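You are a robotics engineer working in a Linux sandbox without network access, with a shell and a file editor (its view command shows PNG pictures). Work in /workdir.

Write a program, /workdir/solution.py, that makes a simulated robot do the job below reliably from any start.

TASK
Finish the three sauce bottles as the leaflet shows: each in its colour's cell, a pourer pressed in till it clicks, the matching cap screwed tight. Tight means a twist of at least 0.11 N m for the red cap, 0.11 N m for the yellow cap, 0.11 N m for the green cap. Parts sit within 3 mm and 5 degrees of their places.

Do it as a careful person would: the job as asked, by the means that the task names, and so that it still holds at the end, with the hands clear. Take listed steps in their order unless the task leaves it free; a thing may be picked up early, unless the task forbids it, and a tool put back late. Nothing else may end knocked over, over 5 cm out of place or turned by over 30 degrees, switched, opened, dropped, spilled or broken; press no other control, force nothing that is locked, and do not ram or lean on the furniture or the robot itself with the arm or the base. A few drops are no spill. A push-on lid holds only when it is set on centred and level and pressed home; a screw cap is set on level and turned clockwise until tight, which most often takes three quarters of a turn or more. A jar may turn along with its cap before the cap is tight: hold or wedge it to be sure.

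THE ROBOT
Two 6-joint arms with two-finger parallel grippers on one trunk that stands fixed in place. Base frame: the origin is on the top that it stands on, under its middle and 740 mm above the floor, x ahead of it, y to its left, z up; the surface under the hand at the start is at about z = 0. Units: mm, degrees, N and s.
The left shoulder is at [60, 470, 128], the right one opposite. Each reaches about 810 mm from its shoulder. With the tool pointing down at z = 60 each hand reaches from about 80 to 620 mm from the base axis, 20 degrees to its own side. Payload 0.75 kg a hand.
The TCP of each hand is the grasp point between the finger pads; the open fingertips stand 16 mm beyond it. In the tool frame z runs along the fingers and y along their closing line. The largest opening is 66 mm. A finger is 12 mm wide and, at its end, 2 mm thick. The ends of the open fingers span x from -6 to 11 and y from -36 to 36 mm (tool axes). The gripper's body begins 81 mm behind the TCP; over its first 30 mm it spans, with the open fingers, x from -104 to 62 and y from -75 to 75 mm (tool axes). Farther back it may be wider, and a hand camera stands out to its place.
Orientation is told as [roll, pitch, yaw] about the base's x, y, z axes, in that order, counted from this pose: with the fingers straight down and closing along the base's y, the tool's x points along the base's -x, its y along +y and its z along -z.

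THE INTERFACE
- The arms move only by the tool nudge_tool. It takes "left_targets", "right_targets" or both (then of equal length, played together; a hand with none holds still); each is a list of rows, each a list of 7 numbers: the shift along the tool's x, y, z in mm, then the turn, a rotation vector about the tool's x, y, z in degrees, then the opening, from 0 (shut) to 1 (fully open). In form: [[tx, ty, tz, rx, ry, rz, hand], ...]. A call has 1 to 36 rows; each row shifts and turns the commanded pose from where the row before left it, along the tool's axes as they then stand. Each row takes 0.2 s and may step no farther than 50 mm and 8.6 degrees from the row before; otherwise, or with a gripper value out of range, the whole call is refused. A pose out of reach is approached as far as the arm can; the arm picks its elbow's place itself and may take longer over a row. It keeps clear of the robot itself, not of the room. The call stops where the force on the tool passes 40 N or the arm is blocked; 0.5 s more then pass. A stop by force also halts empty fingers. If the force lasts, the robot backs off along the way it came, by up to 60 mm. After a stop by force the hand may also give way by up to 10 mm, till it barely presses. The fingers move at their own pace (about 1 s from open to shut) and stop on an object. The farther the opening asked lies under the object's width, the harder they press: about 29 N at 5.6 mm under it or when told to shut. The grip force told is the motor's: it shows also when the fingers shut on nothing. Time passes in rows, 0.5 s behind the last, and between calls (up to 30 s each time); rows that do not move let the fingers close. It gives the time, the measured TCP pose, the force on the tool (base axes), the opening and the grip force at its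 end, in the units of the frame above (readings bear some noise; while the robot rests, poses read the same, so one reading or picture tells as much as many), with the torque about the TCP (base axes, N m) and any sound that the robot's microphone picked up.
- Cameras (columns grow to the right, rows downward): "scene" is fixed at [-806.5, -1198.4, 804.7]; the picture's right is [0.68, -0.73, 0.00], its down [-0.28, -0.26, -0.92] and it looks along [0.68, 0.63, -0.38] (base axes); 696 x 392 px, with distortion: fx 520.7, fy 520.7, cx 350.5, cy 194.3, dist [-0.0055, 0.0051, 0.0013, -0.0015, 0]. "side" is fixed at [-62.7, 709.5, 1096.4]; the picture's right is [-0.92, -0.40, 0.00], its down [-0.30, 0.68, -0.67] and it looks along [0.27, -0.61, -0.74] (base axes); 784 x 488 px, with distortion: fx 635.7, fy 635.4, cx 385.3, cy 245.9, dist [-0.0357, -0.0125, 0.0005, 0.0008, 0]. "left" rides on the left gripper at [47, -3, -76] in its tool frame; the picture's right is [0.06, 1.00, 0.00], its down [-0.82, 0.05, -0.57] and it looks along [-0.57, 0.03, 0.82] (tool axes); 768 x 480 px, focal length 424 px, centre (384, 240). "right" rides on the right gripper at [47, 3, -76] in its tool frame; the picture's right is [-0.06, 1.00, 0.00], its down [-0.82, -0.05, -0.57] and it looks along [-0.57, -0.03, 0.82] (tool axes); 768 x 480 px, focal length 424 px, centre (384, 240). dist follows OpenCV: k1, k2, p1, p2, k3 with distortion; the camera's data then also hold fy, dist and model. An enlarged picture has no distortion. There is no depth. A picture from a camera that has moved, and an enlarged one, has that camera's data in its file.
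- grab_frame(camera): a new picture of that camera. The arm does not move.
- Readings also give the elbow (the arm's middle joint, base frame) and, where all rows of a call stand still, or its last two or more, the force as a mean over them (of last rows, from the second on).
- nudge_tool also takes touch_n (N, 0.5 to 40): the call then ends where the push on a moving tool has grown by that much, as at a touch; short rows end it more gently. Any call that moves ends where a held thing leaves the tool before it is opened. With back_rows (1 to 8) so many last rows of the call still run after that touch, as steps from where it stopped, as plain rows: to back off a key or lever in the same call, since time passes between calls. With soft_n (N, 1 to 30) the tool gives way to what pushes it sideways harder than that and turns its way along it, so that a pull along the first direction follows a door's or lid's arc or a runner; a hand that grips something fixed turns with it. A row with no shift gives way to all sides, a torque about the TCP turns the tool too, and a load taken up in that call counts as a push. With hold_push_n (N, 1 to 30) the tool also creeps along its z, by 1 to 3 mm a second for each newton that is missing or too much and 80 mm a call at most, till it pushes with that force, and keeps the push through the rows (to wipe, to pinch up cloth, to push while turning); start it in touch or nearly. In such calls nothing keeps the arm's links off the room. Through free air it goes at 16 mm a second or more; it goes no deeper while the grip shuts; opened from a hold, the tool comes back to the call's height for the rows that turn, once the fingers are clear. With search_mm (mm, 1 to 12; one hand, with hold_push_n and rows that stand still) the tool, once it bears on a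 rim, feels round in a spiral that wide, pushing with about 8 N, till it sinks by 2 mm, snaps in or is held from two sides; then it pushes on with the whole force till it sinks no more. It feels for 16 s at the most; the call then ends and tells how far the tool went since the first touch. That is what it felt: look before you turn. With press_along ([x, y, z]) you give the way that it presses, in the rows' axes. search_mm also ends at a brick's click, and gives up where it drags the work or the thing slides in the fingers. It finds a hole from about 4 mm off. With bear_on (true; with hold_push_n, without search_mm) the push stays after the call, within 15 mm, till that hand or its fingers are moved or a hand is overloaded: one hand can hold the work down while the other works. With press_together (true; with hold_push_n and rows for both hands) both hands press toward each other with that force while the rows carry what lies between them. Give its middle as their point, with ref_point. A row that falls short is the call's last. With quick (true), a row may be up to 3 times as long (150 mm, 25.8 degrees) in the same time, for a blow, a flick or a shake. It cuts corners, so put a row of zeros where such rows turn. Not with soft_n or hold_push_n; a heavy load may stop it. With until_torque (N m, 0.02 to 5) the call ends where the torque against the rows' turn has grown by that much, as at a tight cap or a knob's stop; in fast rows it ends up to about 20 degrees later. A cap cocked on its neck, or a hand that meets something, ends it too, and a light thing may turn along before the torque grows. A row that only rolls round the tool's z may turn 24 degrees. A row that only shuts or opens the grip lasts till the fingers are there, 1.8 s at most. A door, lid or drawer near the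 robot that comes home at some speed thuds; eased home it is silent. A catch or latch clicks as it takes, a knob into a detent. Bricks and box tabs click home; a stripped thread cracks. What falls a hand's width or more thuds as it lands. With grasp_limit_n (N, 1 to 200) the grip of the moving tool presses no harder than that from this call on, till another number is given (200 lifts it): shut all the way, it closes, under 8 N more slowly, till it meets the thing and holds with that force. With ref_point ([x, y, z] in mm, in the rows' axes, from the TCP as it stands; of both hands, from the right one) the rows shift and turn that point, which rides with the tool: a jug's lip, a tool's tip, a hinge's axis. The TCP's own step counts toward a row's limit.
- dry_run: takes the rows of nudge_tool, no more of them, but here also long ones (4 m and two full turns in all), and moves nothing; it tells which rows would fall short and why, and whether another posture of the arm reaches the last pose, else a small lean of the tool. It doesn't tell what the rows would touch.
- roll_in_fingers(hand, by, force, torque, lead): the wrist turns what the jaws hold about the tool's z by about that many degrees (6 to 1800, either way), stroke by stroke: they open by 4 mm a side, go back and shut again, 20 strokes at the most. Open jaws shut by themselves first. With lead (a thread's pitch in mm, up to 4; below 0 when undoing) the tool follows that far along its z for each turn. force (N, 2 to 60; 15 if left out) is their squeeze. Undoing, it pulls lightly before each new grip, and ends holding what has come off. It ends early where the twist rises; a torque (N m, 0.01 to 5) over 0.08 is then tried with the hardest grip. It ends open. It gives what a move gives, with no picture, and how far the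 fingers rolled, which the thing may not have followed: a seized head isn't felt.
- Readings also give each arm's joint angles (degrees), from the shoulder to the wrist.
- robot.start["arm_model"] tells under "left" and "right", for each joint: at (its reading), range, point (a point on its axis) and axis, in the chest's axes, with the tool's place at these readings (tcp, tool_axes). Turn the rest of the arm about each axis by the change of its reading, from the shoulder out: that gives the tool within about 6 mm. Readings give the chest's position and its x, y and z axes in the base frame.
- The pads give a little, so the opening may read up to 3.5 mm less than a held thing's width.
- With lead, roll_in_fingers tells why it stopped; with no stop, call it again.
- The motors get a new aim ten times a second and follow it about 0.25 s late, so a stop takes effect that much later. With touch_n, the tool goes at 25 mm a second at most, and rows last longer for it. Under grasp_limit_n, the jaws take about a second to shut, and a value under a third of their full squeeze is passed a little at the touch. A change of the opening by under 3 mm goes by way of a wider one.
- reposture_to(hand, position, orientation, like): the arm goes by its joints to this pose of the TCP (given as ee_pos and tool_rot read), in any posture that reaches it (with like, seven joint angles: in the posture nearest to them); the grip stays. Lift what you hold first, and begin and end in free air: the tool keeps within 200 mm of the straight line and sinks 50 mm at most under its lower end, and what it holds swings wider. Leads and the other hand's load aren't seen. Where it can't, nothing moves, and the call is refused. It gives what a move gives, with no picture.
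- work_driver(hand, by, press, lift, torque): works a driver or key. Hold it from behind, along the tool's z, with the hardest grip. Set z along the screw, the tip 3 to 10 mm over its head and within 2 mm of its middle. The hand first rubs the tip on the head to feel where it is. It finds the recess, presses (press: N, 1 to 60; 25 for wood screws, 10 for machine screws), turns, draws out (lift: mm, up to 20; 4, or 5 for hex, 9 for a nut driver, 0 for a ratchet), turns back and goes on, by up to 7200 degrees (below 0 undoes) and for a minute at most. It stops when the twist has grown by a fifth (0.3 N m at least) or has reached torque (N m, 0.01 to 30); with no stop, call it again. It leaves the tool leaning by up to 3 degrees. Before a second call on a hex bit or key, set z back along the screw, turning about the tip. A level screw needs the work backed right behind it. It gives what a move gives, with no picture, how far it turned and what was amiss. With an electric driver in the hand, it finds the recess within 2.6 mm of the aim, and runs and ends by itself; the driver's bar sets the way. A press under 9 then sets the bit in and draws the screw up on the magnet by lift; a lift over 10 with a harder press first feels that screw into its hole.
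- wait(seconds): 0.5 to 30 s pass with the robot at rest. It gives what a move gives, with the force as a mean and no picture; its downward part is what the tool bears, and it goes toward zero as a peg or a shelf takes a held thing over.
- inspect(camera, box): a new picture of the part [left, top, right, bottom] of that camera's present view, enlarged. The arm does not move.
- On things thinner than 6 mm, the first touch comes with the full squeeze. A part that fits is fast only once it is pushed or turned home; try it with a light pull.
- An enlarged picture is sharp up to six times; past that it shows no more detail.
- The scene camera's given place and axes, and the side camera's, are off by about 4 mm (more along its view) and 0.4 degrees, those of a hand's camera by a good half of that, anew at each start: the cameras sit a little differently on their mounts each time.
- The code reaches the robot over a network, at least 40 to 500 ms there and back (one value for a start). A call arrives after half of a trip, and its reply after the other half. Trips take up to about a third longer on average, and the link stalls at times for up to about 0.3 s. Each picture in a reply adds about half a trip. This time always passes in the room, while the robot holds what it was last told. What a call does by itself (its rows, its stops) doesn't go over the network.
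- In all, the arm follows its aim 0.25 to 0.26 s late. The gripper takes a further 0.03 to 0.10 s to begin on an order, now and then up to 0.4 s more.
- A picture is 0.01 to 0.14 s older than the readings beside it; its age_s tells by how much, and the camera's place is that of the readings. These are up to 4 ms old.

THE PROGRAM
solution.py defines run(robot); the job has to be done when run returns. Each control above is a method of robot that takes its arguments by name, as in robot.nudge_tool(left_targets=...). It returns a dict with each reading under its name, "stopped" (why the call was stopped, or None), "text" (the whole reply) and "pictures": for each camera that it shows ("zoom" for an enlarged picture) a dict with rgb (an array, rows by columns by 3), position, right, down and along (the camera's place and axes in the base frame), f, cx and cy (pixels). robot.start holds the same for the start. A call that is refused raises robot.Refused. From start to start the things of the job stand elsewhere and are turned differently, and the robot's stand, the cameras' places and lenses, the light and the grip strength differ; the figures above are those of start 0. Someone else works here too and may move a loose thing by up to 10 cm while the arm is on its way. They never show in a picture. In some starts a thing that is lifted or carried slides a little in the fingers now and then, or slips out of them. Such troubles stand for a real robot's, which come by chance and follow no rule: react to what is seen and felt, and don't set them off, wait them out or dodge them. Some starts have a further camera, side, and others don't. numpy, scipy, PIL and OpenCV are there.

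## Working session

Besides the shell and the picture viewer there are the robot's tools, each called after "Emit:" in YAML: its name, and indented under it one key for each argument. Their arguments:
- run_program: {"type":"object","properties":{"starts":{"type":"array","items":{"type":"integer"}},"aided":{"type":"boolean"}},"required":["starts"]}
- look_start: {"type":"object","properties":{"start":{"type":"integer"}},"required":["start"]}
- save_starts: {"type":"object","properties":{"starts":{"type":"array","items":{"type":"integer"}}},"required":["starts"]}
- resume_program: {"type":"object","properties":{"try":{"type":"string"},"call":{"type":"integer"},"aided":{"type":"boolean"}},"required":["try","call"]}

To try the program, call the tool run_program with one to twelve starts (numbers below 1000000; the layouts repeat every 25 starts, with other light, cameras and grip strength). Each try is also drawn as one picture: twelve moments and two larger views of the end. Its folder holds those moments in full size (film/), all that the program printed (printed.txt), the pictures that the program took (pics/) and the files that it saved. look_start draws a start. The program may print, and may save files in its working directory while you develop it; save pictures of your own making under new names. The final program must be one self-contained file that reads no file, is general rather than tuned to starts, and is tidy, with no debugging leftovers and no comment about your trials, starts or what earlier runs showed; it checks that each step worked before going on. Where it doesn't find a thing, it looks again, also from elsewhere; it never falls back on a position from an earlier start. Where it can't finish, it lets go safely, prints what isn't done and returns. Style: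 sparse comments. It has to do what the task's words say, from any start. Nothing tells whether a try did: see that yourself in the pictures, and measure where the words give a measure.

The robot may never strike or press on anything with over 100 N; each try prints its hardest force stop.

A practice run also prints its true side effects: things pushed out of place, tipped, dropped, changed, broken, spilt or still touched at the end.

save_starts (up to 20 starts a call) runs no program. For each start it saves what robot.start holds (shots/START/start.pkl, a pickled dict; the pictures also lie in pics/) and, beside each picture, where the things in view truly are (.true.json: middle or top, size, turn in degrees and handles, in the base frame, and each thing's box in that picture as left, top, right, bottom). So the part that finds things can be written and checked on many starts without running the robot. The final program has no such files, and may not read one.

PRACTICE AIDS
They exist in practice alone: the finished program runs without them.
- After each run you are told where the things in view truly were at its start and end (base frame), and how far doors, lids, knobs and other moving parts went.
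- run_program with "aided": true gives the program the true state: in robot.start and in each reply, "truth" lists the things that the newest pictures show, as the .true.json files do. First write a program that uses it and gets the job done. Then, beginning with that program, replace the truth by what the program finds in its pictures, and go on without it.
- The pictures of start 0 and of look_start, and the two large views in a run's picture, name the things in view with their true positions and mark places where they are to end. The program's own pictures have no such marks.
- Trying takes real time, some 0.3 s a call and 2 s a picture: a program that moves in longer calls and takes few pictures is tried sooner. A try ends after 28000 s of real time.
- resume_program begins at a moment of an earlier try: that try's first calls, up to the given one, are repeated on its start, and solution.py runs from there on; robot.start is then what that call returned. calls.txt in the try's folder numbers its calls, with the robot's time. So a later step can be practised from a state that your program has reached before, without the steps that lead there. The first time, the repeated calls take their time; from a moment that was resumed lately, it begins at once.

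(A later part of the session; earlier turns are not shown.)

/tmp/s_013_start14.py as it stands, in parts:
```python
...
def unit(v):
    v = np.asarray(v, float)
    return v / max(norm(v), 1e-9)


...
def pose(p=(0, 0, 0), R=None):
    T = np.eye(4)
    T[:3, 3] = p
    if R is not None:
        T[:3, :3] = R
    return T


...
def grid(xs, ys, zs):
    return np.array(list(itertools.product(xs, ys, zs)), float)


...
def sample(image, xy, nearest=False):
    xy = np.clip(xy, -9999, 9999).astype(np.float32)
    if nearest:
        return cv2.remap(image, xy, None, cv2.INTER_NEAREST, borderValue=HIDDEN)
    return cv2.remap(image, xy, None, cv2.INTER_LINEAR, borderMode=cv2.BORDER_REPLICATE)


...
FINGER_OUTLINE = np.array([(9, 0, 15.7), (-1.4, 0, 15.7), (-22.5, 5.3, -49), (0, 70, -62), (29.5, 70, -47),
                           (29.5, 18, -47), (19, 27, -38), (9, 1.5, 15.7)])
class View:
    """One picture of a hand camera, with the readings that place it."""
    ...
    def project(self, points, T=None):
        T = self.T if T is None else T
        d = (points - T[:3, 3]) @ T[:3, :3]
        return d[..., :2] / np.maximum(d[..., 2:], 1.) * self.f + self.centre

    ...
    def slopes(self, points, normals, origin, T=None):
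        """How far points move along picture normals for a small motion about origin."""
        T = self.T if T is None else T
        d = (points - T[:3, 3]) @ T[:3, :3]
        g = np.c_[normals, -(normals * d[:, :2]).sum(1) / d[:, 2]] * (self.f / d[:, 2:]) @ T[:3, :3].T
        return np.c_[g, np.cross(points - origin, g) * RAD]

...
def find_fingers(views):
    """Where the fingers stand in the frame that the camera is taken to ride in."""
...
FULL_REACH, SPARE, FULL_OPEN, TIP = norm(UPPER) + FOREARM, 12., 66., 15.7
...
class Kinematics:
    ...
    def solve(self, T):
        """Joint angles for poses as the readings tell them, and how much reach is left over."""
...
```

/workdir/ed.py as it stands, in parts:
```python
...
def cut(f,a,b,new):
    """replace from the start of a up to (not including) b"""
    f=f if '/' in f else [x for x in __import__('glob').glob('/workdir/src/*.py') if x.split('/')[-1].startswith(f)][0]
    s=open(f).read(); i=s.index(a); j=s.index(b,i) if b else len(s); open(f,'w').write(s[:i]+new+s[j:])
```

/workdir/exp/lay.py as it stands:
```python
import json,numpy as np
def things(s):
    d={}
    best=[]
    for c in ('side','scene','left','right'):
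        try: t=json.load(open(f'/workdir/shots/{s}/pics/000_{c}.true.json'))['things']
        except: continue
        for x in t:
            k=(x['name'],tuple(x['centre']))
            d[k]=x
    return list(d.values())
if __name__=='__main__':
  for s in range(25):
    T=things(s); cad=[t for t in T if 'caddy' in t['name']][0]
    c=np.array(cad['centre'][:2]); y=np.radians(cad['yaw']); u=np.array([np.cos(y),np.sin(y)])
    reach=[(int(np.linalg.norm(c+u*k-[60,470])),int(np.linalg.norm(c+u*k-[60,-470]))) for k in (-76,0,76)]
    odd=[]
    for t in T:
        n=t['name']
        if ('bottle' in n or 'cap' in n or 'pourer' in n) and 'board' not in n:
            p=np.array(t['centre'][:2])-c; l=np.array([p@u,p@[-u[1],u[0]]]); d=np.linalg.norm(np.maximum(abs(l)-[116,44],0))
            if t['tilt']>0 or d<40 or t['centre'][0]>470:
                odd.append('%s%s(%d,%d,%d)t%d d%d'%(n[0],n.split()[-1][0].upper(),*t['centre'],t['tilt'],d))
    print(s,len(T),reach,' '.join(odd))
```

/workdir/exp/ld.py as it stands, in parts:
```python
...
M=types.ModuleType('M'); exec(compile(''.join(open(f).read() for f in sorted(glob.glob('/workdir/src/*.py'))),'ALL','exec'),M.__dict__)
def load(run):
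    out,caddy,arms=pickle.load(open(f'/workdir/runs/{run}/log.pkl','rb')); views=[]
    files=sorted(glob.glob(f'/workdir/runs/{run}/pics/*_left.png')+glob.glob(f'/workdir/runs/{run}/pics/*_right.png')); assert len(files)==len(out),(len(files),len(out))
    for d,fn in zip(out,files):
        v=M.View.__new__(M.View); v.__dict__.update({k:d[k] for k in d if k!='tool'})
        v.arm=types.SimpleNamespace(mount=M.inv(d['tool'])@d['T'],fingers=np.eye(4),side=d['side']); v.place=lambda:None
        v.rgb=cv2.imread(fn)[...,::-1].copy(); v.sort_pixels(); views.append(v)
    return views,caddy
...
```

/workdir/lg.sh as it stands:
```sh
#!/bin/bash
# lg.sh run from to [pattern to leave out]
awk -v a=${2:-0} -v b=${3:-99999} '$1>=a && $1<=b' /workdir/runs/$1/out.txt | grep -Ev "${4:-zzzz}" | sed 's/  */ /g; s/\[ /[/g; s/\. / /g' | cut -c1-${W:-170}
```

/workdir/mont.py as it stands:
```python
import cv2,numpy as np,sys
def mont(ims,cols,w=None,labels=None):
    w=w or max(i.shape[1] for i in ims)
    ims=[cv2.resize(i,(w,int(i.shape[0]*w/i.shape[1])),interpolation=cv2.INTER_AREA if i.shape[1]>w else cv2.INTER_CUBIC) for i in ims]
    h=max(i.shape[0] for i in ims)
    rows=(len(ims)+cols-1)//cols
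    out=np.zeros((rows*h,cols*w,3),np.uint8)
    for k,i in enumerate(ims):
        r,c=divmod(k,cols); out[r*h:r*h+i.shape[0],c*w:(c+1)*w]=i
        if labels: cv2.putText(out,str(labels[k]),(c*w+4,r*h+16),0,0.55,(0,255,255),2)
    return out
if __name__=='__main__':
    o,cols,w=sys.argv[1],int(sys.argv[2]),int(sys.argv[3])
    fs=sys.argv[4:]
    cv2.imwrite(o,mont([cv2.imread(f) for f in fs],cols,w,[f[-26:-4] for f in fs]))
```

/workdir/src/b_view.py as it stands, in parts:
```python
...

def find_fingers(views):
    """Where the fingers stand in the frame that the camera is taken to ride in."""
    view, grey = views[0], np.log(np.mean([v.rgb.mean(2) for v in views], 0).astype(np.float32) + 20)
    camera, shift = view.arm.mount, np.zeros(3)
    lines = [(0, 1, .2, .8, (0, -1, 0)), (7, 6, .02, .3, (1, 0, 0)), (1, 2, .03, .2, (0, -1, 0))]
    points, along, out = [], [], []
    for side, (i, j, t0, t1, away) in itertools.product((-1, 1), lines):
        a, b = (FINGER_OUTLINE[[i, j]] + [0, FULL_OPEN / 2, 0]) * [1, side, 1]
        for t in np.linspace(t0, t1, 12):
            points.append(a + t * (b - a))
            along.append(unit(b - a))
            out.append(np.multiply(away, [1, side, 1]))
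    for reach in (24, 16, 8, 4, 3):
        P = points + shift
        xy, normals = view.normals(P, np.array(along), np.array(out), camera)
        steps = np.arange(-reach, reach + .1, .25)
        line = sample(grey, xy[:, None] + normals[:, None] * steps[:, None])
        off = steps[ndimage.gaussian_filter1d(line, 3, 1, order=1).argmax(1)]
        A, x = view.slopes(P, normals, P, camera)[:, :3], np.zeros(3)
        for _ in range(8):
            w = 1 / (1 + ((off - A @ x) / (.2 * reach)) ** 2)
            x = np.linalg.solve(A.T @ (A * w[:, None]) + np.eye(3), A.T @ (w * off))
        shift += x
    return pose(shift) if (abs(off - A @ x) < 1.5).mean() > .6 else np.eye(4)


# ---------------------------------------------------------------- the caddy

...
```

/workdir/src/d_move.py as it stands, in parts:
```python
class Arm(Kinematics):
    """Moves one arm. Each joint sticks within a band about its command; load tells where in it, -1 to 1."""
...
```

```bash
cd /workdir; ls runs/014_start16 | head -150 | tr '\n' ' '; echo; W=150 ./lg.sh 014_start16 150 300 'fit held|caddy |^ *[0-9]+ +[0-9]+ +\. ' | head -120
```

```text
calls.txt film film.png out.txt pics printed.txt replies.pkl solution.py z0068_best.jpg z0070_bottle.jpg z0075_held.jpg z0076_held.jpg z0078_held.jpg z0080_held.jpg z0085_held.jpg z0096_bottle.jpg z0102_best.jpg z0104_bottle.jpg z0110_held.jpg z0111_held.jpg z0113_held.jpg z0115_held.jpg z0120_held.jpg z0131_bottle.jpg z0137_best.jpg z0139_bottle.jpg z0144_held.jpg z0145_held.jpg z0147_held.jpg z0149_held.jpg z0156_held.jpg z0167_bottle.jpg z0174_best.jpg z0176_pourer.jpg z0183_held.jpg z0184_held.jpg z0186_held.jpg z0186_top.jpg z0188_held.jpg z0188_top.jpg z0196_held.jpg z0201_held.jpg z0203_held.jpg z0203_top.jpg z0205_held.jpg z0205_top.jpg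 z0215_held.jpg z0220_held.jpg z0222_held.jpg z0222_top.jpg z0224_held.jpg z0224_top.jpg z0246_best.jpg z0248_pourer.jpg z0256_held.jpg z0258_held.jpg z0269_best.jpg z0271_pourer.jpg z0276_held.jpg z0278_held.jpg z0289_best.jpg z0291_pourer.jpg z0297_held.jpg z0298_held.jpg z0300_held.jpg z0300_top.jpg z0302_held.jpg z0302_top.jpg z0307_held.jpg z0319_top.jpg z0326_best.jpg z0328_pourer.jpg z0342_best.jpg z0359_best.jpg z0362_pourer.jpg z0376_best.jpg z0378_pourer.jpg z0386_held.jpg z0388_held.jpg z0446_best.jpg z0449_pourer.jpg z0456_held.jpg z0458_held.jpg z0469_best.jpg z0471_pourer.jpg z0485_best.jpg z0487_pourer.jpg z0512_best.jpg z0514_pourer.jpg z0564_best.jpg z0566_pourer.jpg z0580_best.jpg z0582_pourer.jpg z0595_best.jpg z0605_best.jpg z0607_cap.jpg z0615_held.jpg z0616_held.jpg z0618_held.jpg z0618_top.jpg z0620_held.jpg z0620_top.jpg z0625_held.jpg z0654_cap.jpg z0699_best.jpg z0701_pourer.jpg z0715_best.jpg z0717_pourer.jpg z0729_best.jpg z0731_pourer.jpg z0783_best.jpg z0785_pourer.jpg z0798_best.jpg z0800_pourer.jpg 
 150 370 truth yellow sauce bottle [235.0, 66.0, 123.0] 139.0 0
 151 372 truth yellow sauce bottle [239.0, 65.0, 109.0] 139.0 0
 153 377 truth yellow sauce bottle [236.0, 66.0, 109.0] 139.0 1
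 155 382 settle 5 [-0.3 -0.4 0.3 0.1 0.1 0 ]
 156 382 hold T[2.6 0.1 67.8] z[0 0 -100.]
 156 382 < line_up T[229.7 64.1 79.9] z[0 -0 -100.] cpu 4
 157 386 truth yellow sauce bottle [236.0, 66.0, 91.0] 139.0 0
 157 386 < lower 23.56 
 157 386 < enter T[229.7 64.1 79.9] z[0 -0 -100.] cpu 4
 157 386 > fasten left T[229.7 64.1 79.9] z[0 -0 -100.]
 158 389 truth yellow sauce bottle [236.0, 65.0, 68.0] 139.0 0
 158 389 < lower 0.48 
 158 389 > let_go left
 161 396 < fasten True 
 161 396 > check left ybottle[231 66 68.] t0
 167 408 fit bottle 3 share 0.51 last 0.70 [0.3 0.7 0.3 0.5 0.3 0.2]
 167 408 fit bottle 3 share 0.49 last 0.70 [0.2 0.7 -5.4 0.5 0.3 0.1]
 167 408 fit bottle 3 share 0.48 last 0.67 [0 0.7 -11.2 0.5 0.3 0.1]
 167 408 < check True 
 167 408 < next_part ypourer[175 -235 13.] t4 
 167 408 > finish ypourer[175 -235 13.] t4
 167 408 > advance ypourer[175 -235 13.] t4
 167 408 < choose [right hold(slant 7 w 13 [5.9 0 28 ]) T[175.6 -231.5 29.4] z[4 5 -100.]] 
 167 408 > examine right ypourer[175 -235 13.] t4
 174 425 best pourer ('0.76', array([0.1, 0.7, -0.2, 2.7, -1.4, -1.7]), 'T[175 -235.1 1 ] z[-2 3 100.]')
 174 425 < examine [v170 v172 v174] 
 174 425 < choose [right hold(slant 7 w 13 [5.9 0 28 ]) T[175.5 -232.2 29.5] z[8 8 -99.]] 
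 174 425 > take right ypourer[175 -235 13.] t2 hold(slant 7 w 13 [5.9 0 28 ]) T[175.5 -232.2 29.5] z[8 8 -99.] [v170 v172 v174]
 176 433 fit pourer 4 share 0.77 last 0.69 [-0.2 -0.5 0 -0.1 1.2 -0 ]
 179 441 settle 3 [0.1 -0.1 1.2 0.3 -0.2 0.2]
 181 445 truth white pourer [183.0, -237.0, 12.0] 3
 181 445 > lift right
 182 447 truth white pourer [183.0, -236.0, 43.0] 1
 183 447 fit pourer of the yellow cell NONE
 183 447 fit pourer of the yellow cell NONE
 183 447 hold T[5.5 0 29 ] z[-13 0 -99.]
 183 447 < lift v183 
 183 447 > enter right T[233 67.1 144.8] z[6 12 -99.]
 183 447 > line_up right T[233 67.1 144.8] z[6 12 -99.]
 184 447 fit pourer of the yellow cell NONE
 184 447 fit pourer of the yellow cell NONE
 184 447 hold T[5.5 0 29 ] z[-13 0 -99.]
 185 455 truth white pourer [202.0, 67.0, 194.0] 0
 186 455 fit pourer of the yellow cell NONE
 186 455 fit pourer of the yellow cell NONE
 186 455 fit pourer of the yellow cell NONE
 186 455 hold T[5.5 0 29 ] z[-13 0 -99.]
 186 455 top bottle share 0.92 [0.2 0.5 0 ]
 186 455 < sight_place T[232.3 66.4 115.6] z[0 0 100.] 
 187 460 truth white pourer [204.0, 78.0, 167.0] 1
 188 460 fit pourer of the yellow cell NONE
 188 460 fit pourer of the yellow cell NONE
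 188 460 fit pourer of the yellow cell NONE
 188 460 hold T[5.5 0 29 ] z[-13 0 -99.]
 188 460 top bottle share 0.92 [0.5 0.8 0 ]
 188 460 < sight_place T[232.3 66.7 115.6] z[0 -0 100.] 
 189 462 truth white pourer [239.0, 64.0, 160.0] 0
 190 464 truth white pourer [241.0, 66.0, 144.0] 1
 194 474 truth white pourer [241.0, 67.0, 148.0] 0
 195 476 settle 6 [-0.2 -0.5 -0.7 -0.1 -0.2 0.1]
 196 476 hold T[5.5 0 29 ] z[-13 0 -99.]
 196 476 < line_up T[233.1 68.2 145.1] z[6 12 -99.] cpu 6
 197 480 truth white pourer [239.0, 68.0, 136.0] 1
 197 480 < lower 7.10 
 198 482 < lower 6.60 
 200 485 truth white pourer [241.0, 66.0, 163.0] 9
 200 485 > line_up right T[233.1 68.2 145.1] z[6 12 -99.]
 201 485 hold T[5.5 0 29 ] z[-13 0 -99.]
 202 490 truth white pourer [203.0, 69.0, 208.0] 11
 203 490 truth white pourer [329.0, -216.0, 22.0] 0
 203 490 truth white pourer [203.0, 69.0, 211.0] 11
 203 490 truth white pourer [262.0, -245.0, 9.0] 109
 203 490 fit pourer of the yellow cell NONE
 203 490 fit pourer of the yellow cell NONE
 203 490 fit pourer of the yellow cell NONE
 203 490 fit pourer of the yellow cell NONE
 203 490 hold T[5.5 0 29 ] z[-13 0 -99.]
 203 490 top bottle share 0.92 [0.8 0.3 0 ]
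 203 490 < sight_place T[232.8 66.5 116 ] z[-0 -0 100.] 
 204 496 truth white pourer [203.0, 79.0, 160.0] 8
 205 496 fit pourer of the yellow cell NONE
 205 496 fit pourer of the yellow cell NONE
 205 496 hold T[5.5 0 29 ] z[-13 0 -99.]
 205 496 top bottle share 0.83 [0.2 0.7 -0 ]
 205 496 < sight_place T[231.9 66.7 115.6] z[0 0 100.] 
 207 500 truth white pourer [244.0, 68.0, 144.0] 9
 208 503 truth white pourer [239.0, 68.0, 141.0] 8
 209 505 truth white pourer [239.0, 68.0, 144.0] 8
 214 517 settle 8 [0.2 -0.3 -0.3 -0 0.2 0 ]
 215 517 hold T[5.5 0 29 ] z[-13 0 -99.]
 215 517 < line_up T[232.6 68.2 145.1] z[6 12 -99.] cpu 6
 216 521 < lower 6.69 
 217 522 < lower 6.65 
 219 526 truth white pourer [240.0, 69.0, 160.0] 9
 219 526 > line_up right T[232.6 68.2 145.1] z[6 12 -99.]
 220 526 hold T[5.5 0 29 ] z[-13 0 -99.]
 221 532 truth white pourer [202.0, 68.0, 205.0] 11
 222 532 fit pourer of the yellow cell NONE
 222 532 fit pourer of the yellow cell NONE
 222 532 fit pourer of the yellow cell NONE
 222 532 hold T[5.5 0 29 ] z[-13 0 -99.]
 222 532 top bottle share 0.92 [0.6 0.5 0 ]
 222 532 < sight_place T[232.5 66.4 115.9] z[0 -0 100.] 
 223 536 truth white pourer [205.0, 80.0, 170.0] 9
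 224 536 fit pourer of the yellow cell NONE
 224 536 fit pourer of the yellow cell NONE
 224 536 fit pourer of the yellow cell NONE
 224 536 hold T[5.5 0 29 ] z[-13 0 -99.]
 224 536 top bottle share 0.92 [0.3 0.5 0 ]
 224 536 < sight_place T[232.3 66.4 115.6] z[0 0 100.] 
 225 539 truth white pourer [240.0, 69.0, 156.0] 8
 227 544 truth white pourer [242.0, 66.0, 144.0] 9
 228 546 truth white pourer [153.0, 156.0, 12.0] 84
 228 546 ! line_up TROUBLE it slipped out of the fingers
 228 546 ! enter TROUBLE it slipped out of the fingers
 228 546 ! advance TROUBLE it slipped out of the fingers
 228 546 > free_hands ypourer
 229 548 truth white pourer [329.0, -216.0, 22.0] 0
 229 548 truth white pourer [152.0, 146.0, 10.0] 110
 229 548 truth white pourer [262.0, -245.0, 9.0] 109
```

```bash
cd /workdir; python3 mont.py v/a.jpg 2 1500 runs/014_start16/z0176_pourer.jpg >/dev/null 2>&1; python3 - <<'E'
import cv2,numpy as np
r='runs/014_start16/'
a=cv2.imread(r+'z0176_pourer.jpg')[:,-768:]
ims=[a]+[cv2.imread(r+f) for f in('z0183_held.jpg','z0196_held.jpg','z0076_held.jpg')]
cv2.imwrite('v/a.jpg',np.vstack([np.hstack(ims[:2]),np.hstack(ims[2:])]))
E
```

```text
(no output)
```

View /workdir/v/a.jpg

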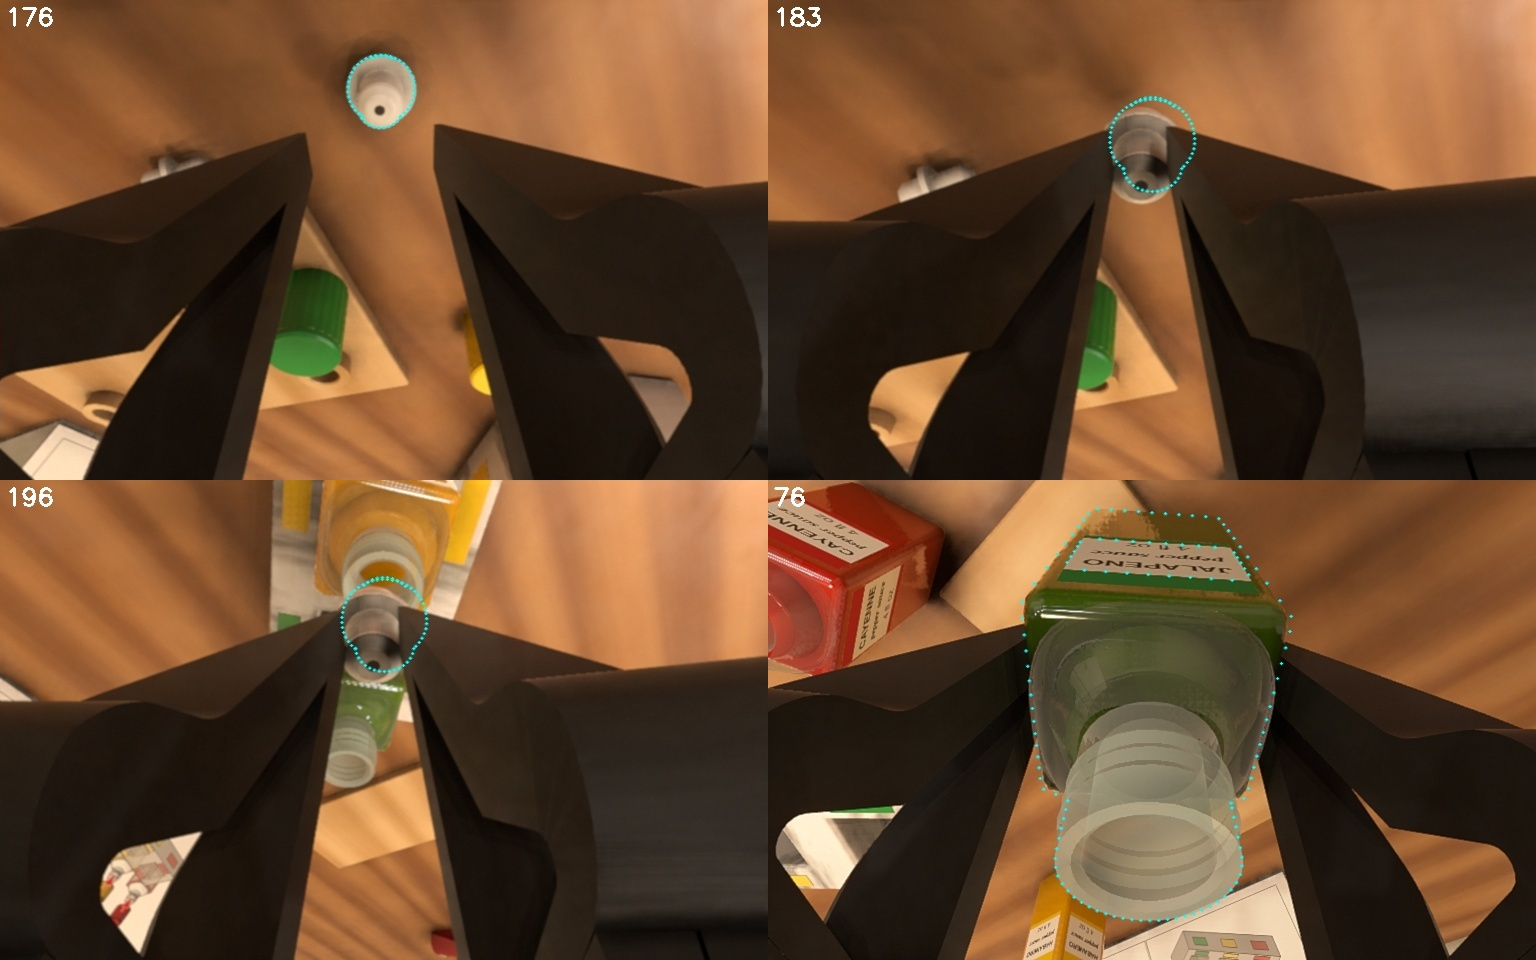

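```bash
cd /workdir; cat exp/rp.py; cat exp/ld.py | head -60; ls runs/014_start16/pics | head -30
```

```text
"""replay a recorded run with its own solution.py; replay(run, upto) -> module, job, views by call number"""
import sys,glob,pickle,types,os,tempfile
import numpy as np,cv2
class Stop(BaseException): pass
def replay(run,upto=10**9,source=None):
    d=f'/workdir/runs/{run}'; R=pickle.load(open(d+'/replies.pkl','rb'))
    files=sorted(f for f in glob.glob(d+'/pics/*.png'))
    start=[f for f in files if os.path.basename(f).startswith('000_')]; files=[f for f in files if f not in start]
    class Rob:
        class Refused(Exception): pass
        def __init__(s): s.start=R[0][2]; s.k=0; s.p=0
        def __getattr__(s,name):
            def f(**kw):
                s.k+=1
                if s.k>upto or s.k>=len(R): raise Stop
                n,_,r=R[s.k]
                if n!=name: print('diverged at',s.k); raise Stop
                for c,p in r['pictures'].items(): p['rgb']=cv2.imread(files[s.p])[...,::-1].copy(); s.p+=1
                return r
            return f
    M=types.ModuleType('M'); exec(compile(open(source or d+'/solution.py').read(),'SOL','exec'),M.__dict__)
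    os.makedirs('/tmp/rp',exist_ok=True); os.chdir('/tmp/rp'); views={}; look=M.Arm.look
    def keep(self):
        v=look(self); views[v.n]=v; return v
    M.Arm.look=keep
    try: M.run(Rob())
    except Stop: pass
    os.chdir('/workdir')
    return M,M._D.job,views
if __name__=='__main__':
    M,job,views=replay(sys.argv[1])
    out={n:dict(T=v.T,tool=v.tool,f=v.f,centre=v.centre,opening=v.opening,rgb=v.rgb,labels=v.labels,over_caddy=v.over_caddy) for n,v in views.items()}
    pickle.dump((out,job.room.caddy),open('/tmp/views_%s.pkl'%sys.argv[1],'wb'))
import sys,glob,pickle,types; sys.path[:0]=['/workdir','/workdir/exp']
import numpy as np,cv2
from mont import mont
from lay import things
np.set_printoptions(linewidth=200,suppress=True,precision=2)
M=types.ModuleType('M'); exec(compile(''.join(open(f).read() for f in sorted(glob.glob('/workdir/src/*.py'))),'ALL','exec'),M.__dict__)
def load(run):
    out,caddy,arms=pickle.load(open(f'/workdir/runs/{run}/log.pkl','rb')); views=[]
    files=sorted(glob.glob(f'/workdir/runs/{run}/pics/*_left.png')+glob.glob(f'/workdir/runs/{run}/pics/*_right.png')); assert len(files)==len(out),(len(files),len(out))
    for d,fn in zip(out,files):
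        v=M.View.__new__(M.View); v.__dict__.update({k:d[k] for k in d if k!='tool'})
        v.arm=types.SimpleNamespace(mount=M.inv(d['tool'])@d['T'],fingers=np.eye(4),side=d['side']); v.place=lambda:None
        v.rgb=cv2.imread(fn)[...,::-1].copy(); v.sort_pixels(); views.append(v)
    return views,caddy
RUNS=['010_start%d'%s for s in (0,1,6,9,13,14,19,22)]
def load2(run):
    out,caddy=pickle.load(open(f'/workdir/runs/{run}/log.pkl','rb'))[:2]; views=[]
    for d in out:
        v=M.View.__new__(M.View); v.__dict__.update({k:d[k] for k in d if k not in('tool','png')})
        tool=d.get('tool',d['T']@M.inv(M.pose([47,0,-76],np.array([[0,1,0],[-.82,0,-.57],[-.57,0,.82]]).T)))
        v.arm=types.SimpleNamespace(mount=M.inv(tool)@d['T'],fingers=np.eye(4),side=d['side']); v.place=lambda:None
        v.rgb=cv2.imdecode(d['png'],1)[...,::-1].copy(); v.sort_pixels(); views.append(v)
    return views,caddy
def load3(run):
    out,caddy=pickle.load(open('/tmp/views_%s.pkl'%run,'rb')); views={}
    for n,d in out.items():
        v=M.View.__new__(M.View); v.__dict__.update({k:d[k] for k in d if k!='tool'}); v.n=n
        v.arm=types.SimpleNamespace(mount=M.inv(d['tool'])@d['T'],fingers=np.eye(4)); v.place=lambda:None; views[n]=v
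    return views,caddy
def crop(v,point,half=24,scale=9):
    xy=v.project(np.array([point]))[0]; r=half*v.f/M.norm(point-v.T[:3,3]); s=scale*half/r
    A=np.array([[s,0,half*scale-s*xy[0]],[0,s,half*scale-s*xy[1]]])
    return cv2.warpAffine(v.rgb[...,::-1],A,(2*half*scale,)*2,flags=cv2.INTER_CUBIC),A
def dots(im,A,xy,c=(255,255,0)):
    for p in np.c_[xy,np.ones(len(xy))]@A.T: cv2.circle(im,(int(p[0]*16),int(p[1]*16)),20,c,-1,16,4)
000_left.json
000_left.png
000_right.json
000_right.png
000_scene.json
000_scene.png
000_side.json
000_side.png
004_right.json
004_right.png
006_right.json
006_right.png
009_right.json
009_right.png
011_right.json
011_right.png
014_right.json
014_right.png
016_right.json
016_right.png
019_right.json
019_right.png
021_right.json
021_right.png
024_right.json
024_right.png
027_left.json
027_left.png
030_left.json
030_left.png
```

```bash
cd /workdir; cat > exp/ff.py <<'E'
import sys,glob,pickle,types,os,json; sys.path[:0]=['/workdir','/workdir/exp']
import numpy as np,cv2
from ld import M
def sets():
    for d in sorted(glob.glob('/workdir/runs/01[2-9]_*')+glob.glob('/workdir/runs/0[2-9]?_*')):
        if not os.path.exists(d+'/replies.pkl'): continue
        R=pickle.load(open(d+'/replies.pkl','rb')); start=R[0][2]
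        for side in('left','right'):
            fs=sorted(glob.glob(f'{d}/pics/*_{side}.png'))[1:10]
            yield d[-11:]+side[0],start,side,fs
    if len(sys.argv)>1:
      for k in range(40):
        start=pickle.load(open(f'/workdir/shots/{k}/start.pkl','rb'))
        for side in('left','right'): yield f's{k}{side[0]}',start,side,None
def views(start,side,fs):
    arm=M.Arm(side,None,start); out=[]
    for f in fs or [0]:
        p=dict(start['pictures'][side])
        if fs: p['rgb']=cv2.imread(f)[...,::-1].copy()
        out.append(M.View(p,arm))
    return out
if __name__=='__main__':
    for name,start,side,fs in sets():
        print(name,M.find_fingers(views(start,side,fs))[:3,3],end=' | ')
E
OMP_NUM_THREADS=1 python3 exp/ff.py 1
```

```text
012_start10l [-3.04  2.09  2.3 ] | 012_start10r [-0.32  0.78  3.05] | 012_start17l [-1.65 -1.61 -0.23] | 012_start17r [-1.05 -1.29  0.57] | 012_start20l [-0.3  -0.29 -0.29] | 012_start20r [ 0.92 -0.2  -1.76] | /012_start4l [-1.8  -0.93 -0.45] | /012_start4r [ 1.96 -1.37  1.85] | /013_start0l [-0.24  1.66  0.37] | /013_start0r [-0.01 -1.5   0.72] | /013_start1l [-2.77  0.75  0.76] | /013_start1r [-1.5   0.26  4.67] | 013_start14l [ 1.34 -1.41  0.04] | 013_start14r [-0.05 -0.13  0.99] | /013_start4l [-1.8  -0.91 -0.49] | /013_start4r [ 1.97 -1.35  1.85] | /013_start9l [ 0.43 -1.22 -2.25] | /013_start9r [ 0.14 -2.75  3.11] | /014_start0l [-0.25  1.66  0.37] | /014_start0r [-0.01 -1.51  0.72] | 014_start12l [ 0.96 -0.02 -1.54] | 014_start12r [-3.75 -1.65  3.27] | 014_start13l [-2.17  0.31 -0.49] | 014_start13r [-0.49 -1.36 -0.16] | 014_start16l [ 0.98 -0.5   0.09] | 014_start16r [3.25 0.44 2.95] | /014_start2l [-2.56  0.32  4.13] | /014_start2r [ 2.58 -0.82 -0.65] | /014_start3l [ 4.85  0.02 -3.36] | /014_start3r [ 0.7   0.62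 -4.14] | /014_start5l [-0.77 -0.13  0.69] | /014_start5r [ 2.51  1.19 -4.4 ] | /014_start7l [ 2.24  0.29 -0.49] | /014_start7r [-1.18 -1.26 -0.86] | s0l [-1.35  2.73  3.25] | s0r [-0.01 -1.51  0.76] | s1l [-2.8   0.75  0.86] | s1r [-1.49  0.29  4.69] | s2l [-2.58  0.32  4.18] | s2r [ 2.61 -0.81 -0.55] | s3l [ 4.83 -0.03 -3.35] | s3r [ 0.71  0.63 -4.05] | s4l [-1.8  -0.91 -0.43] | s4r [ 1.96 -1.36  1.87] | s5l [-0.89 -0.04  0.94] | s5r [ 2.5   1.19 -4.37] | s6l [ 0.72 -1.   -3.78] | s6r [-2.16 -1.82  0.13] | s7l [ 2.25  0.29 -0.5 ] | s7r [-1.18 -1.27 -0.83] | s8l [-2.12 -1.52  1.73] | s8r [-0.31  1.23  1.55] | s9l [ 0.44 -1.24 -2.21] | s9r [ 0.15 -2.76  3.12] | s10l [-3.17  2.    2.36] | s10r [-0.38  0.81  3.25] | s11l [ 0.82 -0.91 -2.58] | s11r [ 2.06 -0.97 -4.66] | s12l [ 0.94 -0.03 -1.46] | s12r [-3.74 -1.64  3.31] | s13l [-2.2   0.31 -0.43] | s13r [-0.49 -1.35 -0.1 ] | s14l [ 1.18 -1.55  0.78] | s14r [-0.1  -0.11  1.15] | s15l [-0.04 -4.25  2.31] | s15r [-0.97 -1.72  5.8 ] | s16l [ 0.99 -0.48  0.19] | s16r [ 6.35 -2.18 -5.64] | s17l [-1.65 -1.62 -0.2 ] | s17r [-1.07 -1.26  0.63] | s18l [-0.67  2.63 -2.06] | s18r [-1.21 -0.34  3.2 ] | s19l [ 1.2   0.15 -0.05] | s19r [ 2.43 -0.91 -3.69] | s20l [-0.29 -0.31 -0.25] | s20r [ 0.93 -0.2  -1.7 ] | s21l [ 1.09 -0.71 -1.95] | s21r [-5.33 -2.86  4.98] | s22l [-6.01  2.74  5.95] | s22r [ 2.07 -0.04 -0.4 ] | s23l [-2.17  2.14 -0.17] | s23r [-0.8   1.4   4.15] | s24l [-0.55 -1.2  -1.09] | s24r [ 0.69  0.63 -2.94] | s25l [-2.6   1.43  2.88] | s25r [-4.54 -0.32  2.13] | s26l [ 2.26  1.47 -4.  ] | s26r [ 1.26 -1.49 -0.93] | s27l [-1.94 -1.41 -1.6 ] | s27r [ 1.65  1.39 -3.18] | s28l [ 0.93 -1.12 -1.53] | s28r [-0.74  1.42  0.95] | s29l [ 1.16 -1.88 -2.2 ] | s29r [-0.04 -0.83 -1.3 ] | s30l [1.09 2.15 1.52] | s30r [-0.95 -0.49 -3.15] |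 s31l [-1.68 -2.61  1.5 ] | s31r [ 0.53 -1.85 -3.72] | s32l [-1.   -1.35 -0.03] | s32r [ 0.71 -0.42  0.21] | s33l [ 0.49  1.3  -1.3 ] | s33r [-3.42  2.29  3.02] | s34l [-3.31  0.71  3.62] | s34r [ 0.17 -2.45 -2.52] | s35l [-0.46  0.11 -2.11] | s35r [-0.22  0.98  0.05] | s36l [ 0.22  1.17 -2.38] | s36r [ 1.55 -1.5  -0.51] | s37l [-0.7   2.15 -0.65] | s37r [ 0.91 -0.82 -0.62] | s38l [-3.73 -1.21  4.19] | s38r [-0.07  0.49 -1.88] | s39l [ 1.73  0.79 -5.62] | s39r [-1.24  2.97  2.06] | 
```

```bash
cd /workdir; cat > exp/ff2.py <<'E'
from ff import *
ims=[]
for name,start,side,fs in sets():
    if name in('014_start16r','014_start16l'):
        V=views(start,side,fs); im=np.mean([v.rgb for v in V],0)[...,::-1]
        im=(255*(im/255)**.6).astype(np.uint8).copy()
        for sh,c in (((3.25,.44,2.95) if side=='right' else (.98,-.5,.09),(0,0,255)),((6.35,-2.18,-5.64),(0,255,0))):
            for s in(-1,1):
                P=(M.FINGER_OUTLINE+[0,33,0])*[1,s,1]+sh
                cv2.polylines(im,[(V[0].project(P,V[0].arm.mount)*16).astype(np.int32)],True,c,1,16,4)
        ims.append(im)
cv2.imwrite('v/a.jpg',cv2.resize(np.vstack(ims),None,fx=1.5,fy=1.5))
E
PYTHONPATH=exp OMP_NUM_THREADS=1 python3 exp/ff2.py
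```

```text
Traceback (most recent call last):
  File "/workdir/exp/ff2.py", line 1, in <module>
    from ff import *
  File "/workdir/exp/ff.py", line 2, in <module>
    import numpy as np,cv2
ModuleNotFoundError: No module named 'cv2'
```

View /workdir/v/a.jpg

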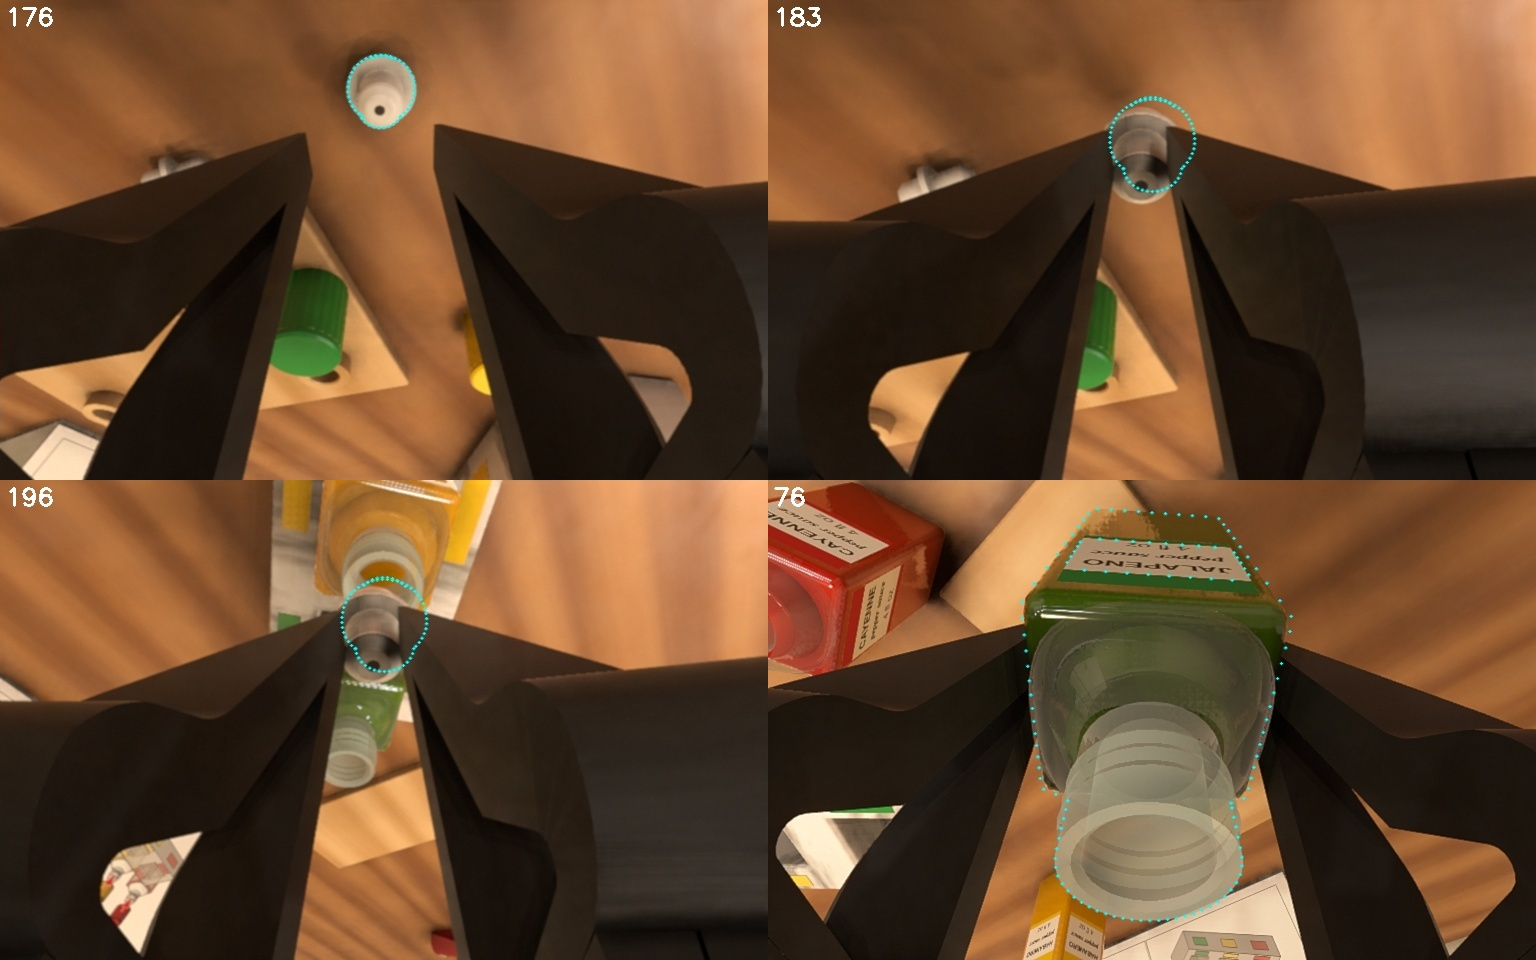

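```bash
cd /workdir; OMP_NUM_THREADS=1 python3 exp/ff2.py && echo ok
```

```text
ok
```

View /workdir/v/a.jpg

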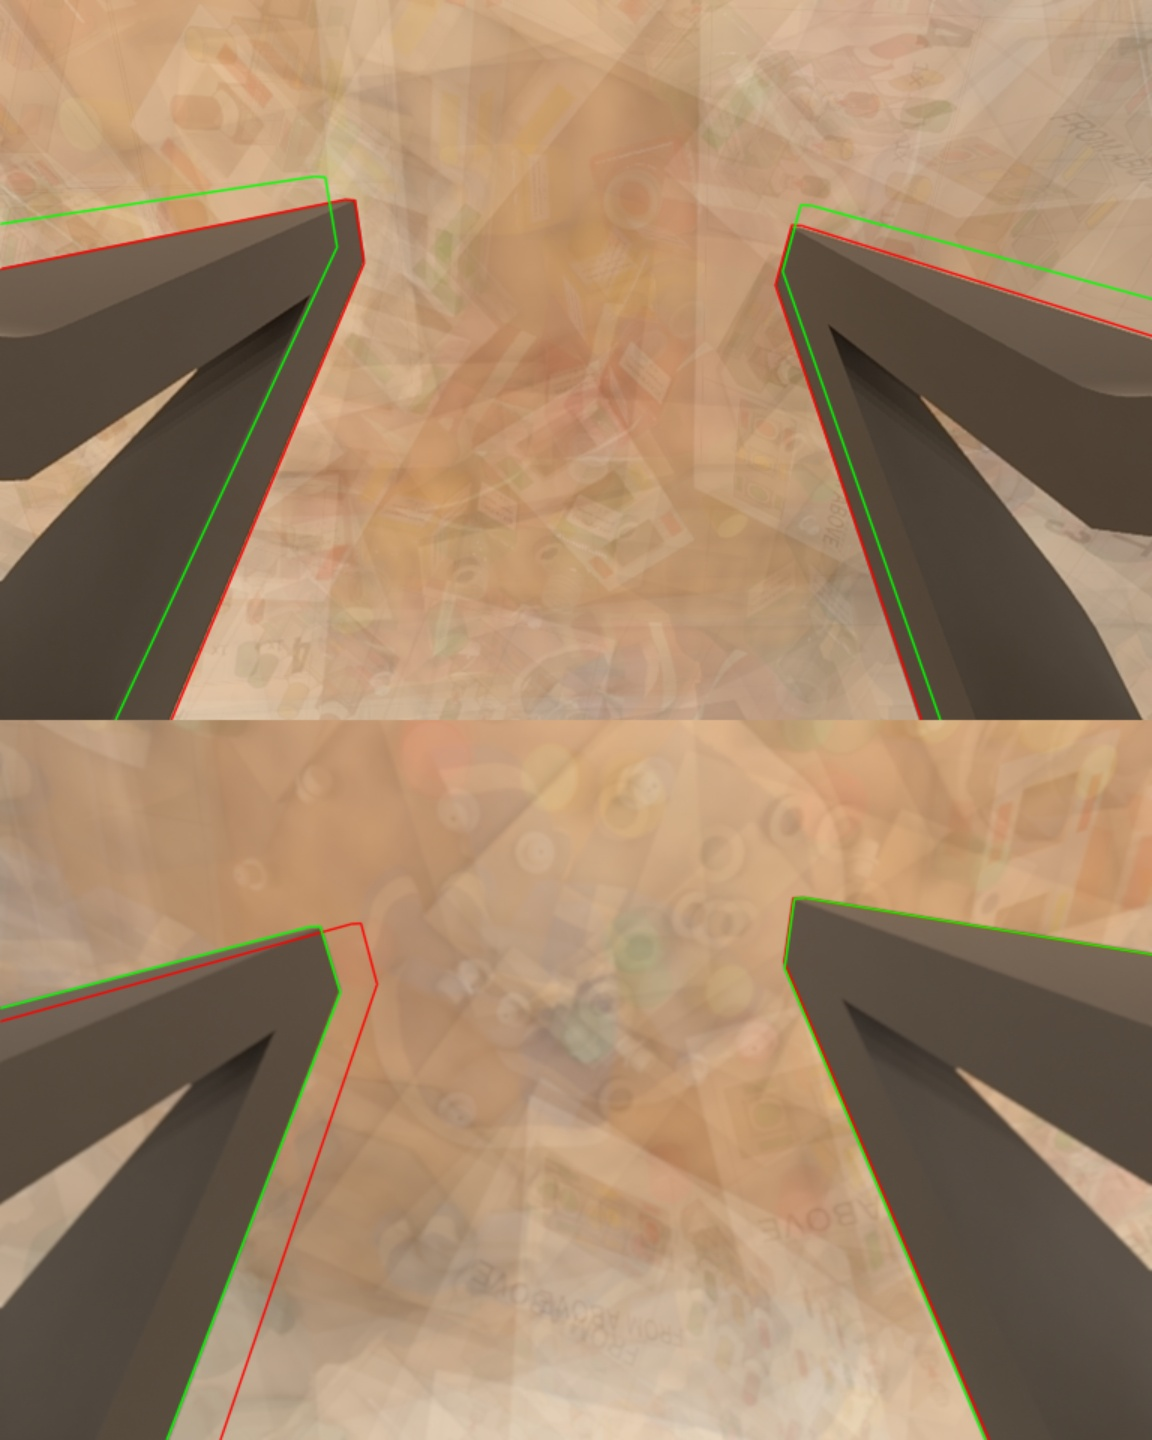

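```bash
cd /workdir; cat ed.py; python3 - <<'E'
from ed import *
cut('b','def find_fingers','# ---------------------------------------------------------------- the caddy','''def find_fingers(views):
    """Where the fingers stand in the frame that the camera is taken to ride in."""
    view, camera = views[0], views[0].arm.mount
    grey = np.log(np.mean([v.rgb.mean(2) for v in views], 0).astype(np.float32) + 20)
    lines, edges = [(0, 1, .2, .8, (0, -1, 0)), (7, 6, .02, .3, (1, 0, 0)), (1, 2, .03, .2, (0, -1, 0))], []
    for side, (i, j, t0, t1, away) in itertools.product((-1, 1), lines):
        a, b = (FINGER_OUTLINE[[i, j]] + [0, FULL_OPEN / 2, 0]) * [1, side, 1]
        edges += [(a + t * (b - a), unit(b - a), np.multiply(away, [1, side, 1])) for t in np.linspace(t0, t1, 12)]
    points, along, out = np.moveaxis(edges, 1, 0)
    shifts = grid(*[np.arange(-14, 14.1)] * 3)
    inside, outside = [sample(grey, view.project(points + out * d + shifts[:, None], camera)) for d in (-1, 1)]
    shift = shifts[np.minimum(outside - inside, .5).mean(1).argmax()]
    for reach in (10, 6, 4, 3):
        P = points + shift
        xy, normals = view.normals(P, along, out, camera)
        steps = np.arange(-reach, reach + .1, .25)
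        line = sample(grey, xy[:, None] + normals[:, None] * steps[:, None])
        off = steps[ndimage.gaussian_filter1d(line, 3, 1, order=1).argmax(1)]
        A, x = view.slopes(P, normals, P, camera)[:, :3], np.zeros(3)
        for _ in range(8):
            w = 1 / (1 + ((off - A @ x) / (.4 * reach)) ** 2)
            x = np.linalg.solve(A.T @ (A * w[:, None]) + np.eye(3), A.T @ (w * off))
        shift = shift + x
    return pose(shift)


''')
E
OMP_NUM_THREADS=1 python3 exp/ff.py 1
```

```text
def sub(f,a,b,n=1):
    f=f if '/' in f else [x for x in __import__('glob').glob('/workdir/src/*.py') if x.split('/')[-1].startswith(f)][0]
    s=open(f).read(); assert s.count(a)>=1,(f,a); assert n==0 or s.count(a)==1,('many',f,a); open(f,'w').write(s.replace(a,b))
def cut(f,a,b,new):
    """replace from the start of a up to (not including) b"""
    f=f if '/' in f else [x for x in __import__('glob').glob('/workdir/src/*.py') if x.split('/')[-1].startswith(f)][0]
    s=open(f).read(); i=s.index(a); j=s.index(b,i) if b else len(s); open(f,'w').write(s[:i]+new+s[j:])
012_start10l [-3.04  2.08  2.23] | 012_start10r [-0.26  0.74  2.94] | 012_start17l [-1.63 -1.6  -0.27] | 012_start17r [-1.02 -1.3   0.53] | 012_start20l [-0.34 -0.31 -0.35] | 012_start20r [ 0.93 -0.21 -1.79] | /012_start4l [-1.79 -0.91 -0.5 ] | /012_start4r [ 1.93 -1.35  1.83] | /013_start0l [-0.24  1.67  0.36] | /013_start0r [ 0.01 -1.5   0.67] | /013_start1l [-2.78  0.74  0.71] | /013_start1r [-1.52  0.25  4.63] | 013_start14l [ 1.28 -1.41 -0.03] | 013_start14r [-0.02 -0.15  0.94] | /013_start4l [-1.78 -0.9  -0.53] | /013_start4r [ 1.93 -1.34  1.83] | /013_start9l [ 0.46 -1.21 -2.31] | /013_start9r [ 0.15 -2.75  3.05] | /014_start0l [-0.24  1.67  0.37] | /014_start0r [ 0.01 -1.5   0.69] | 014_start12l [ 0.96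 -0.01 -1.56] | 014_start12r [-3.71 -1.66  3.2 ] | 014_start13l [-2.19  0.31 -0.49] | 014_start13r [-0.48 -1.36 -0.17] | 014_start16l [ 0.93 -0.52  0.05] | 014_start16r [ 6.37 -2.19 -5.67] | /014_start2l [-2.62  0.29  4.06] | /014_start2r [ 2.54 -0.81 -0.67] | /014_start3l [ 4.87  0.02 -3.4 ] | /014_start3r [ 0.73  0.61 -4.19] | /014_start5l [-0.81 -0.15  0.62] | /014_start5r [ 2.5   1.19 -4.4 ] | /014_start7l [ 2.18  0.27 -0.51] | /014_start7r [-1.18 -1.27 -0.88] | s0l [-1.25  2.7   3.28] | s0r [ 0.01 -1.5   0.72] | s1l [-2.8   0.75  0.83] | s1r [-1.51  0.28  4.66] | s2l [-2.64  0.29  4.11] | s2r [ 2.6  -0.81 -0.55] | s3l [ 4.84 -0.02 -3.36] | s3r [ 0.73  0.63 -4.09] | s4l [-1.79 -0.91 -0.45] | s4r [ 1.92 -1.35  1.87] | s5l [-0.95 -0.07  0.87] | s5r [ 2.5   1.19 -4.36] | s6l [ 0.68 -1.02 -3.82] | s6r [-2.17 -1.81  0.12] | s7l [ 2.19  0.27 -0.52] | s7r [-1.18 -1.28 -0.85] | s8l [-2.12 -1.52  1.75] | s8r [-0.34  1.24  1.52] | s9l [ 0.45 -1.23 -2.25] | s9r [ 0.15 -2.76  3.11] | s10l [-3.13  2.02  2.31] | s10r [-0.32  0.78  3.13] | s11l [ 0.83 -0.9  -2.6 ] | s11r [ 2.06 -0.98 -4.67] | s12l [ 0.93 -0.03 -1.48] | s12r [-3.72 -1.66  3.27] | s13l [-2.21  0.31 -0.42] | s13r [-0.49 -1.35 -0.13] | s14l [ 1.22 -1.54  0.76] | s14r [-0.06 -0.14  1.08] | s15l [-0.03 -4.25  2.29] | s15r [-0.97 -1.72  5.77] | s16l [ 0.94 -0.5   0.16] | s16r [ 6.34 -2.17 -5.65] | s17l [-1.63 -1.61 -0.24] | s17r [-1.03 -1.27  0.55] | s18l [-0.67  2.64 -2.06] | s18r [-1.22 -0.33  3.19] | s19l [ 1.2   0.16 -0.07] | s19r [ 2.38 -0.88 -3.76] | s20l [-0.35 -0.32 -0.29] | s20r [ 0.93 -0.21 -1.73] | s21l [ 1.05 -0.75 -1.91] | s21r [-5.33 -2.85  4.93] | s22l [-6.06  2.71  5.87] | s22r [ 2.04 -0.06 -0.46] | s23l [-2.16  2.15 -0.18] | s23r [-0.87  1.41  4.1 ] | s24l [-0.55 -1.2  -1.1 ] | s24r [ 0.7   0.61 -2.97] |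 s25l [-2.59  1.44  2.84] | s25r [-4.55 -0.31  2.11] | s26l [ 2.28  1.45 -4.05] | s26r [ 1.26 -1.49 -0.95] | s27l [-1.91 -1.39 -1.67] | s27r [ 1.63  1.38 -3.18] | s28l [ 0.88 -1.14 -1.55] | s28r [-0.72  1.41  0.91] | s29l [ 1.11 -1.9  -2.26] | s29r [-0.03 -0.83 -1.33] | s30l [1.1  2.15 1.49] | s30r [-0.97 -0.45 -3.25] | s31l [-1.67 -2.6   1.48] | s31r [ 0.45 -1.83 -3.74] | s32l [-1.02 -1.36 -0.03] | s32r [ 0.72 -0.42  0.17] | s33l [ 0.49  1.3  -1.31] | s33r [-3.4   2.26  2.98] | s34l [-3.29  0.72  3.59] | s34r [ 0.15 -2.44 -2.53] | s35l [-0.43  0.12 -2.19] | s35r [-0.23  1.01  0.01] | s36l [ 0.21  1.18 -2.38] | s36r [ 1.52 -1.49 -0.53] | s37l [-0.67  2.16 -0.7 ] | s37r [ 0.89 -0.82 -0.67] | s38l [-3.78 -1.23  4.13] | s38r [-0.08  0.5  -1.9 ] | s39l [ 1.74  0.81 -5.65] | s39r [-1.29  2.98  2.01] | 
```

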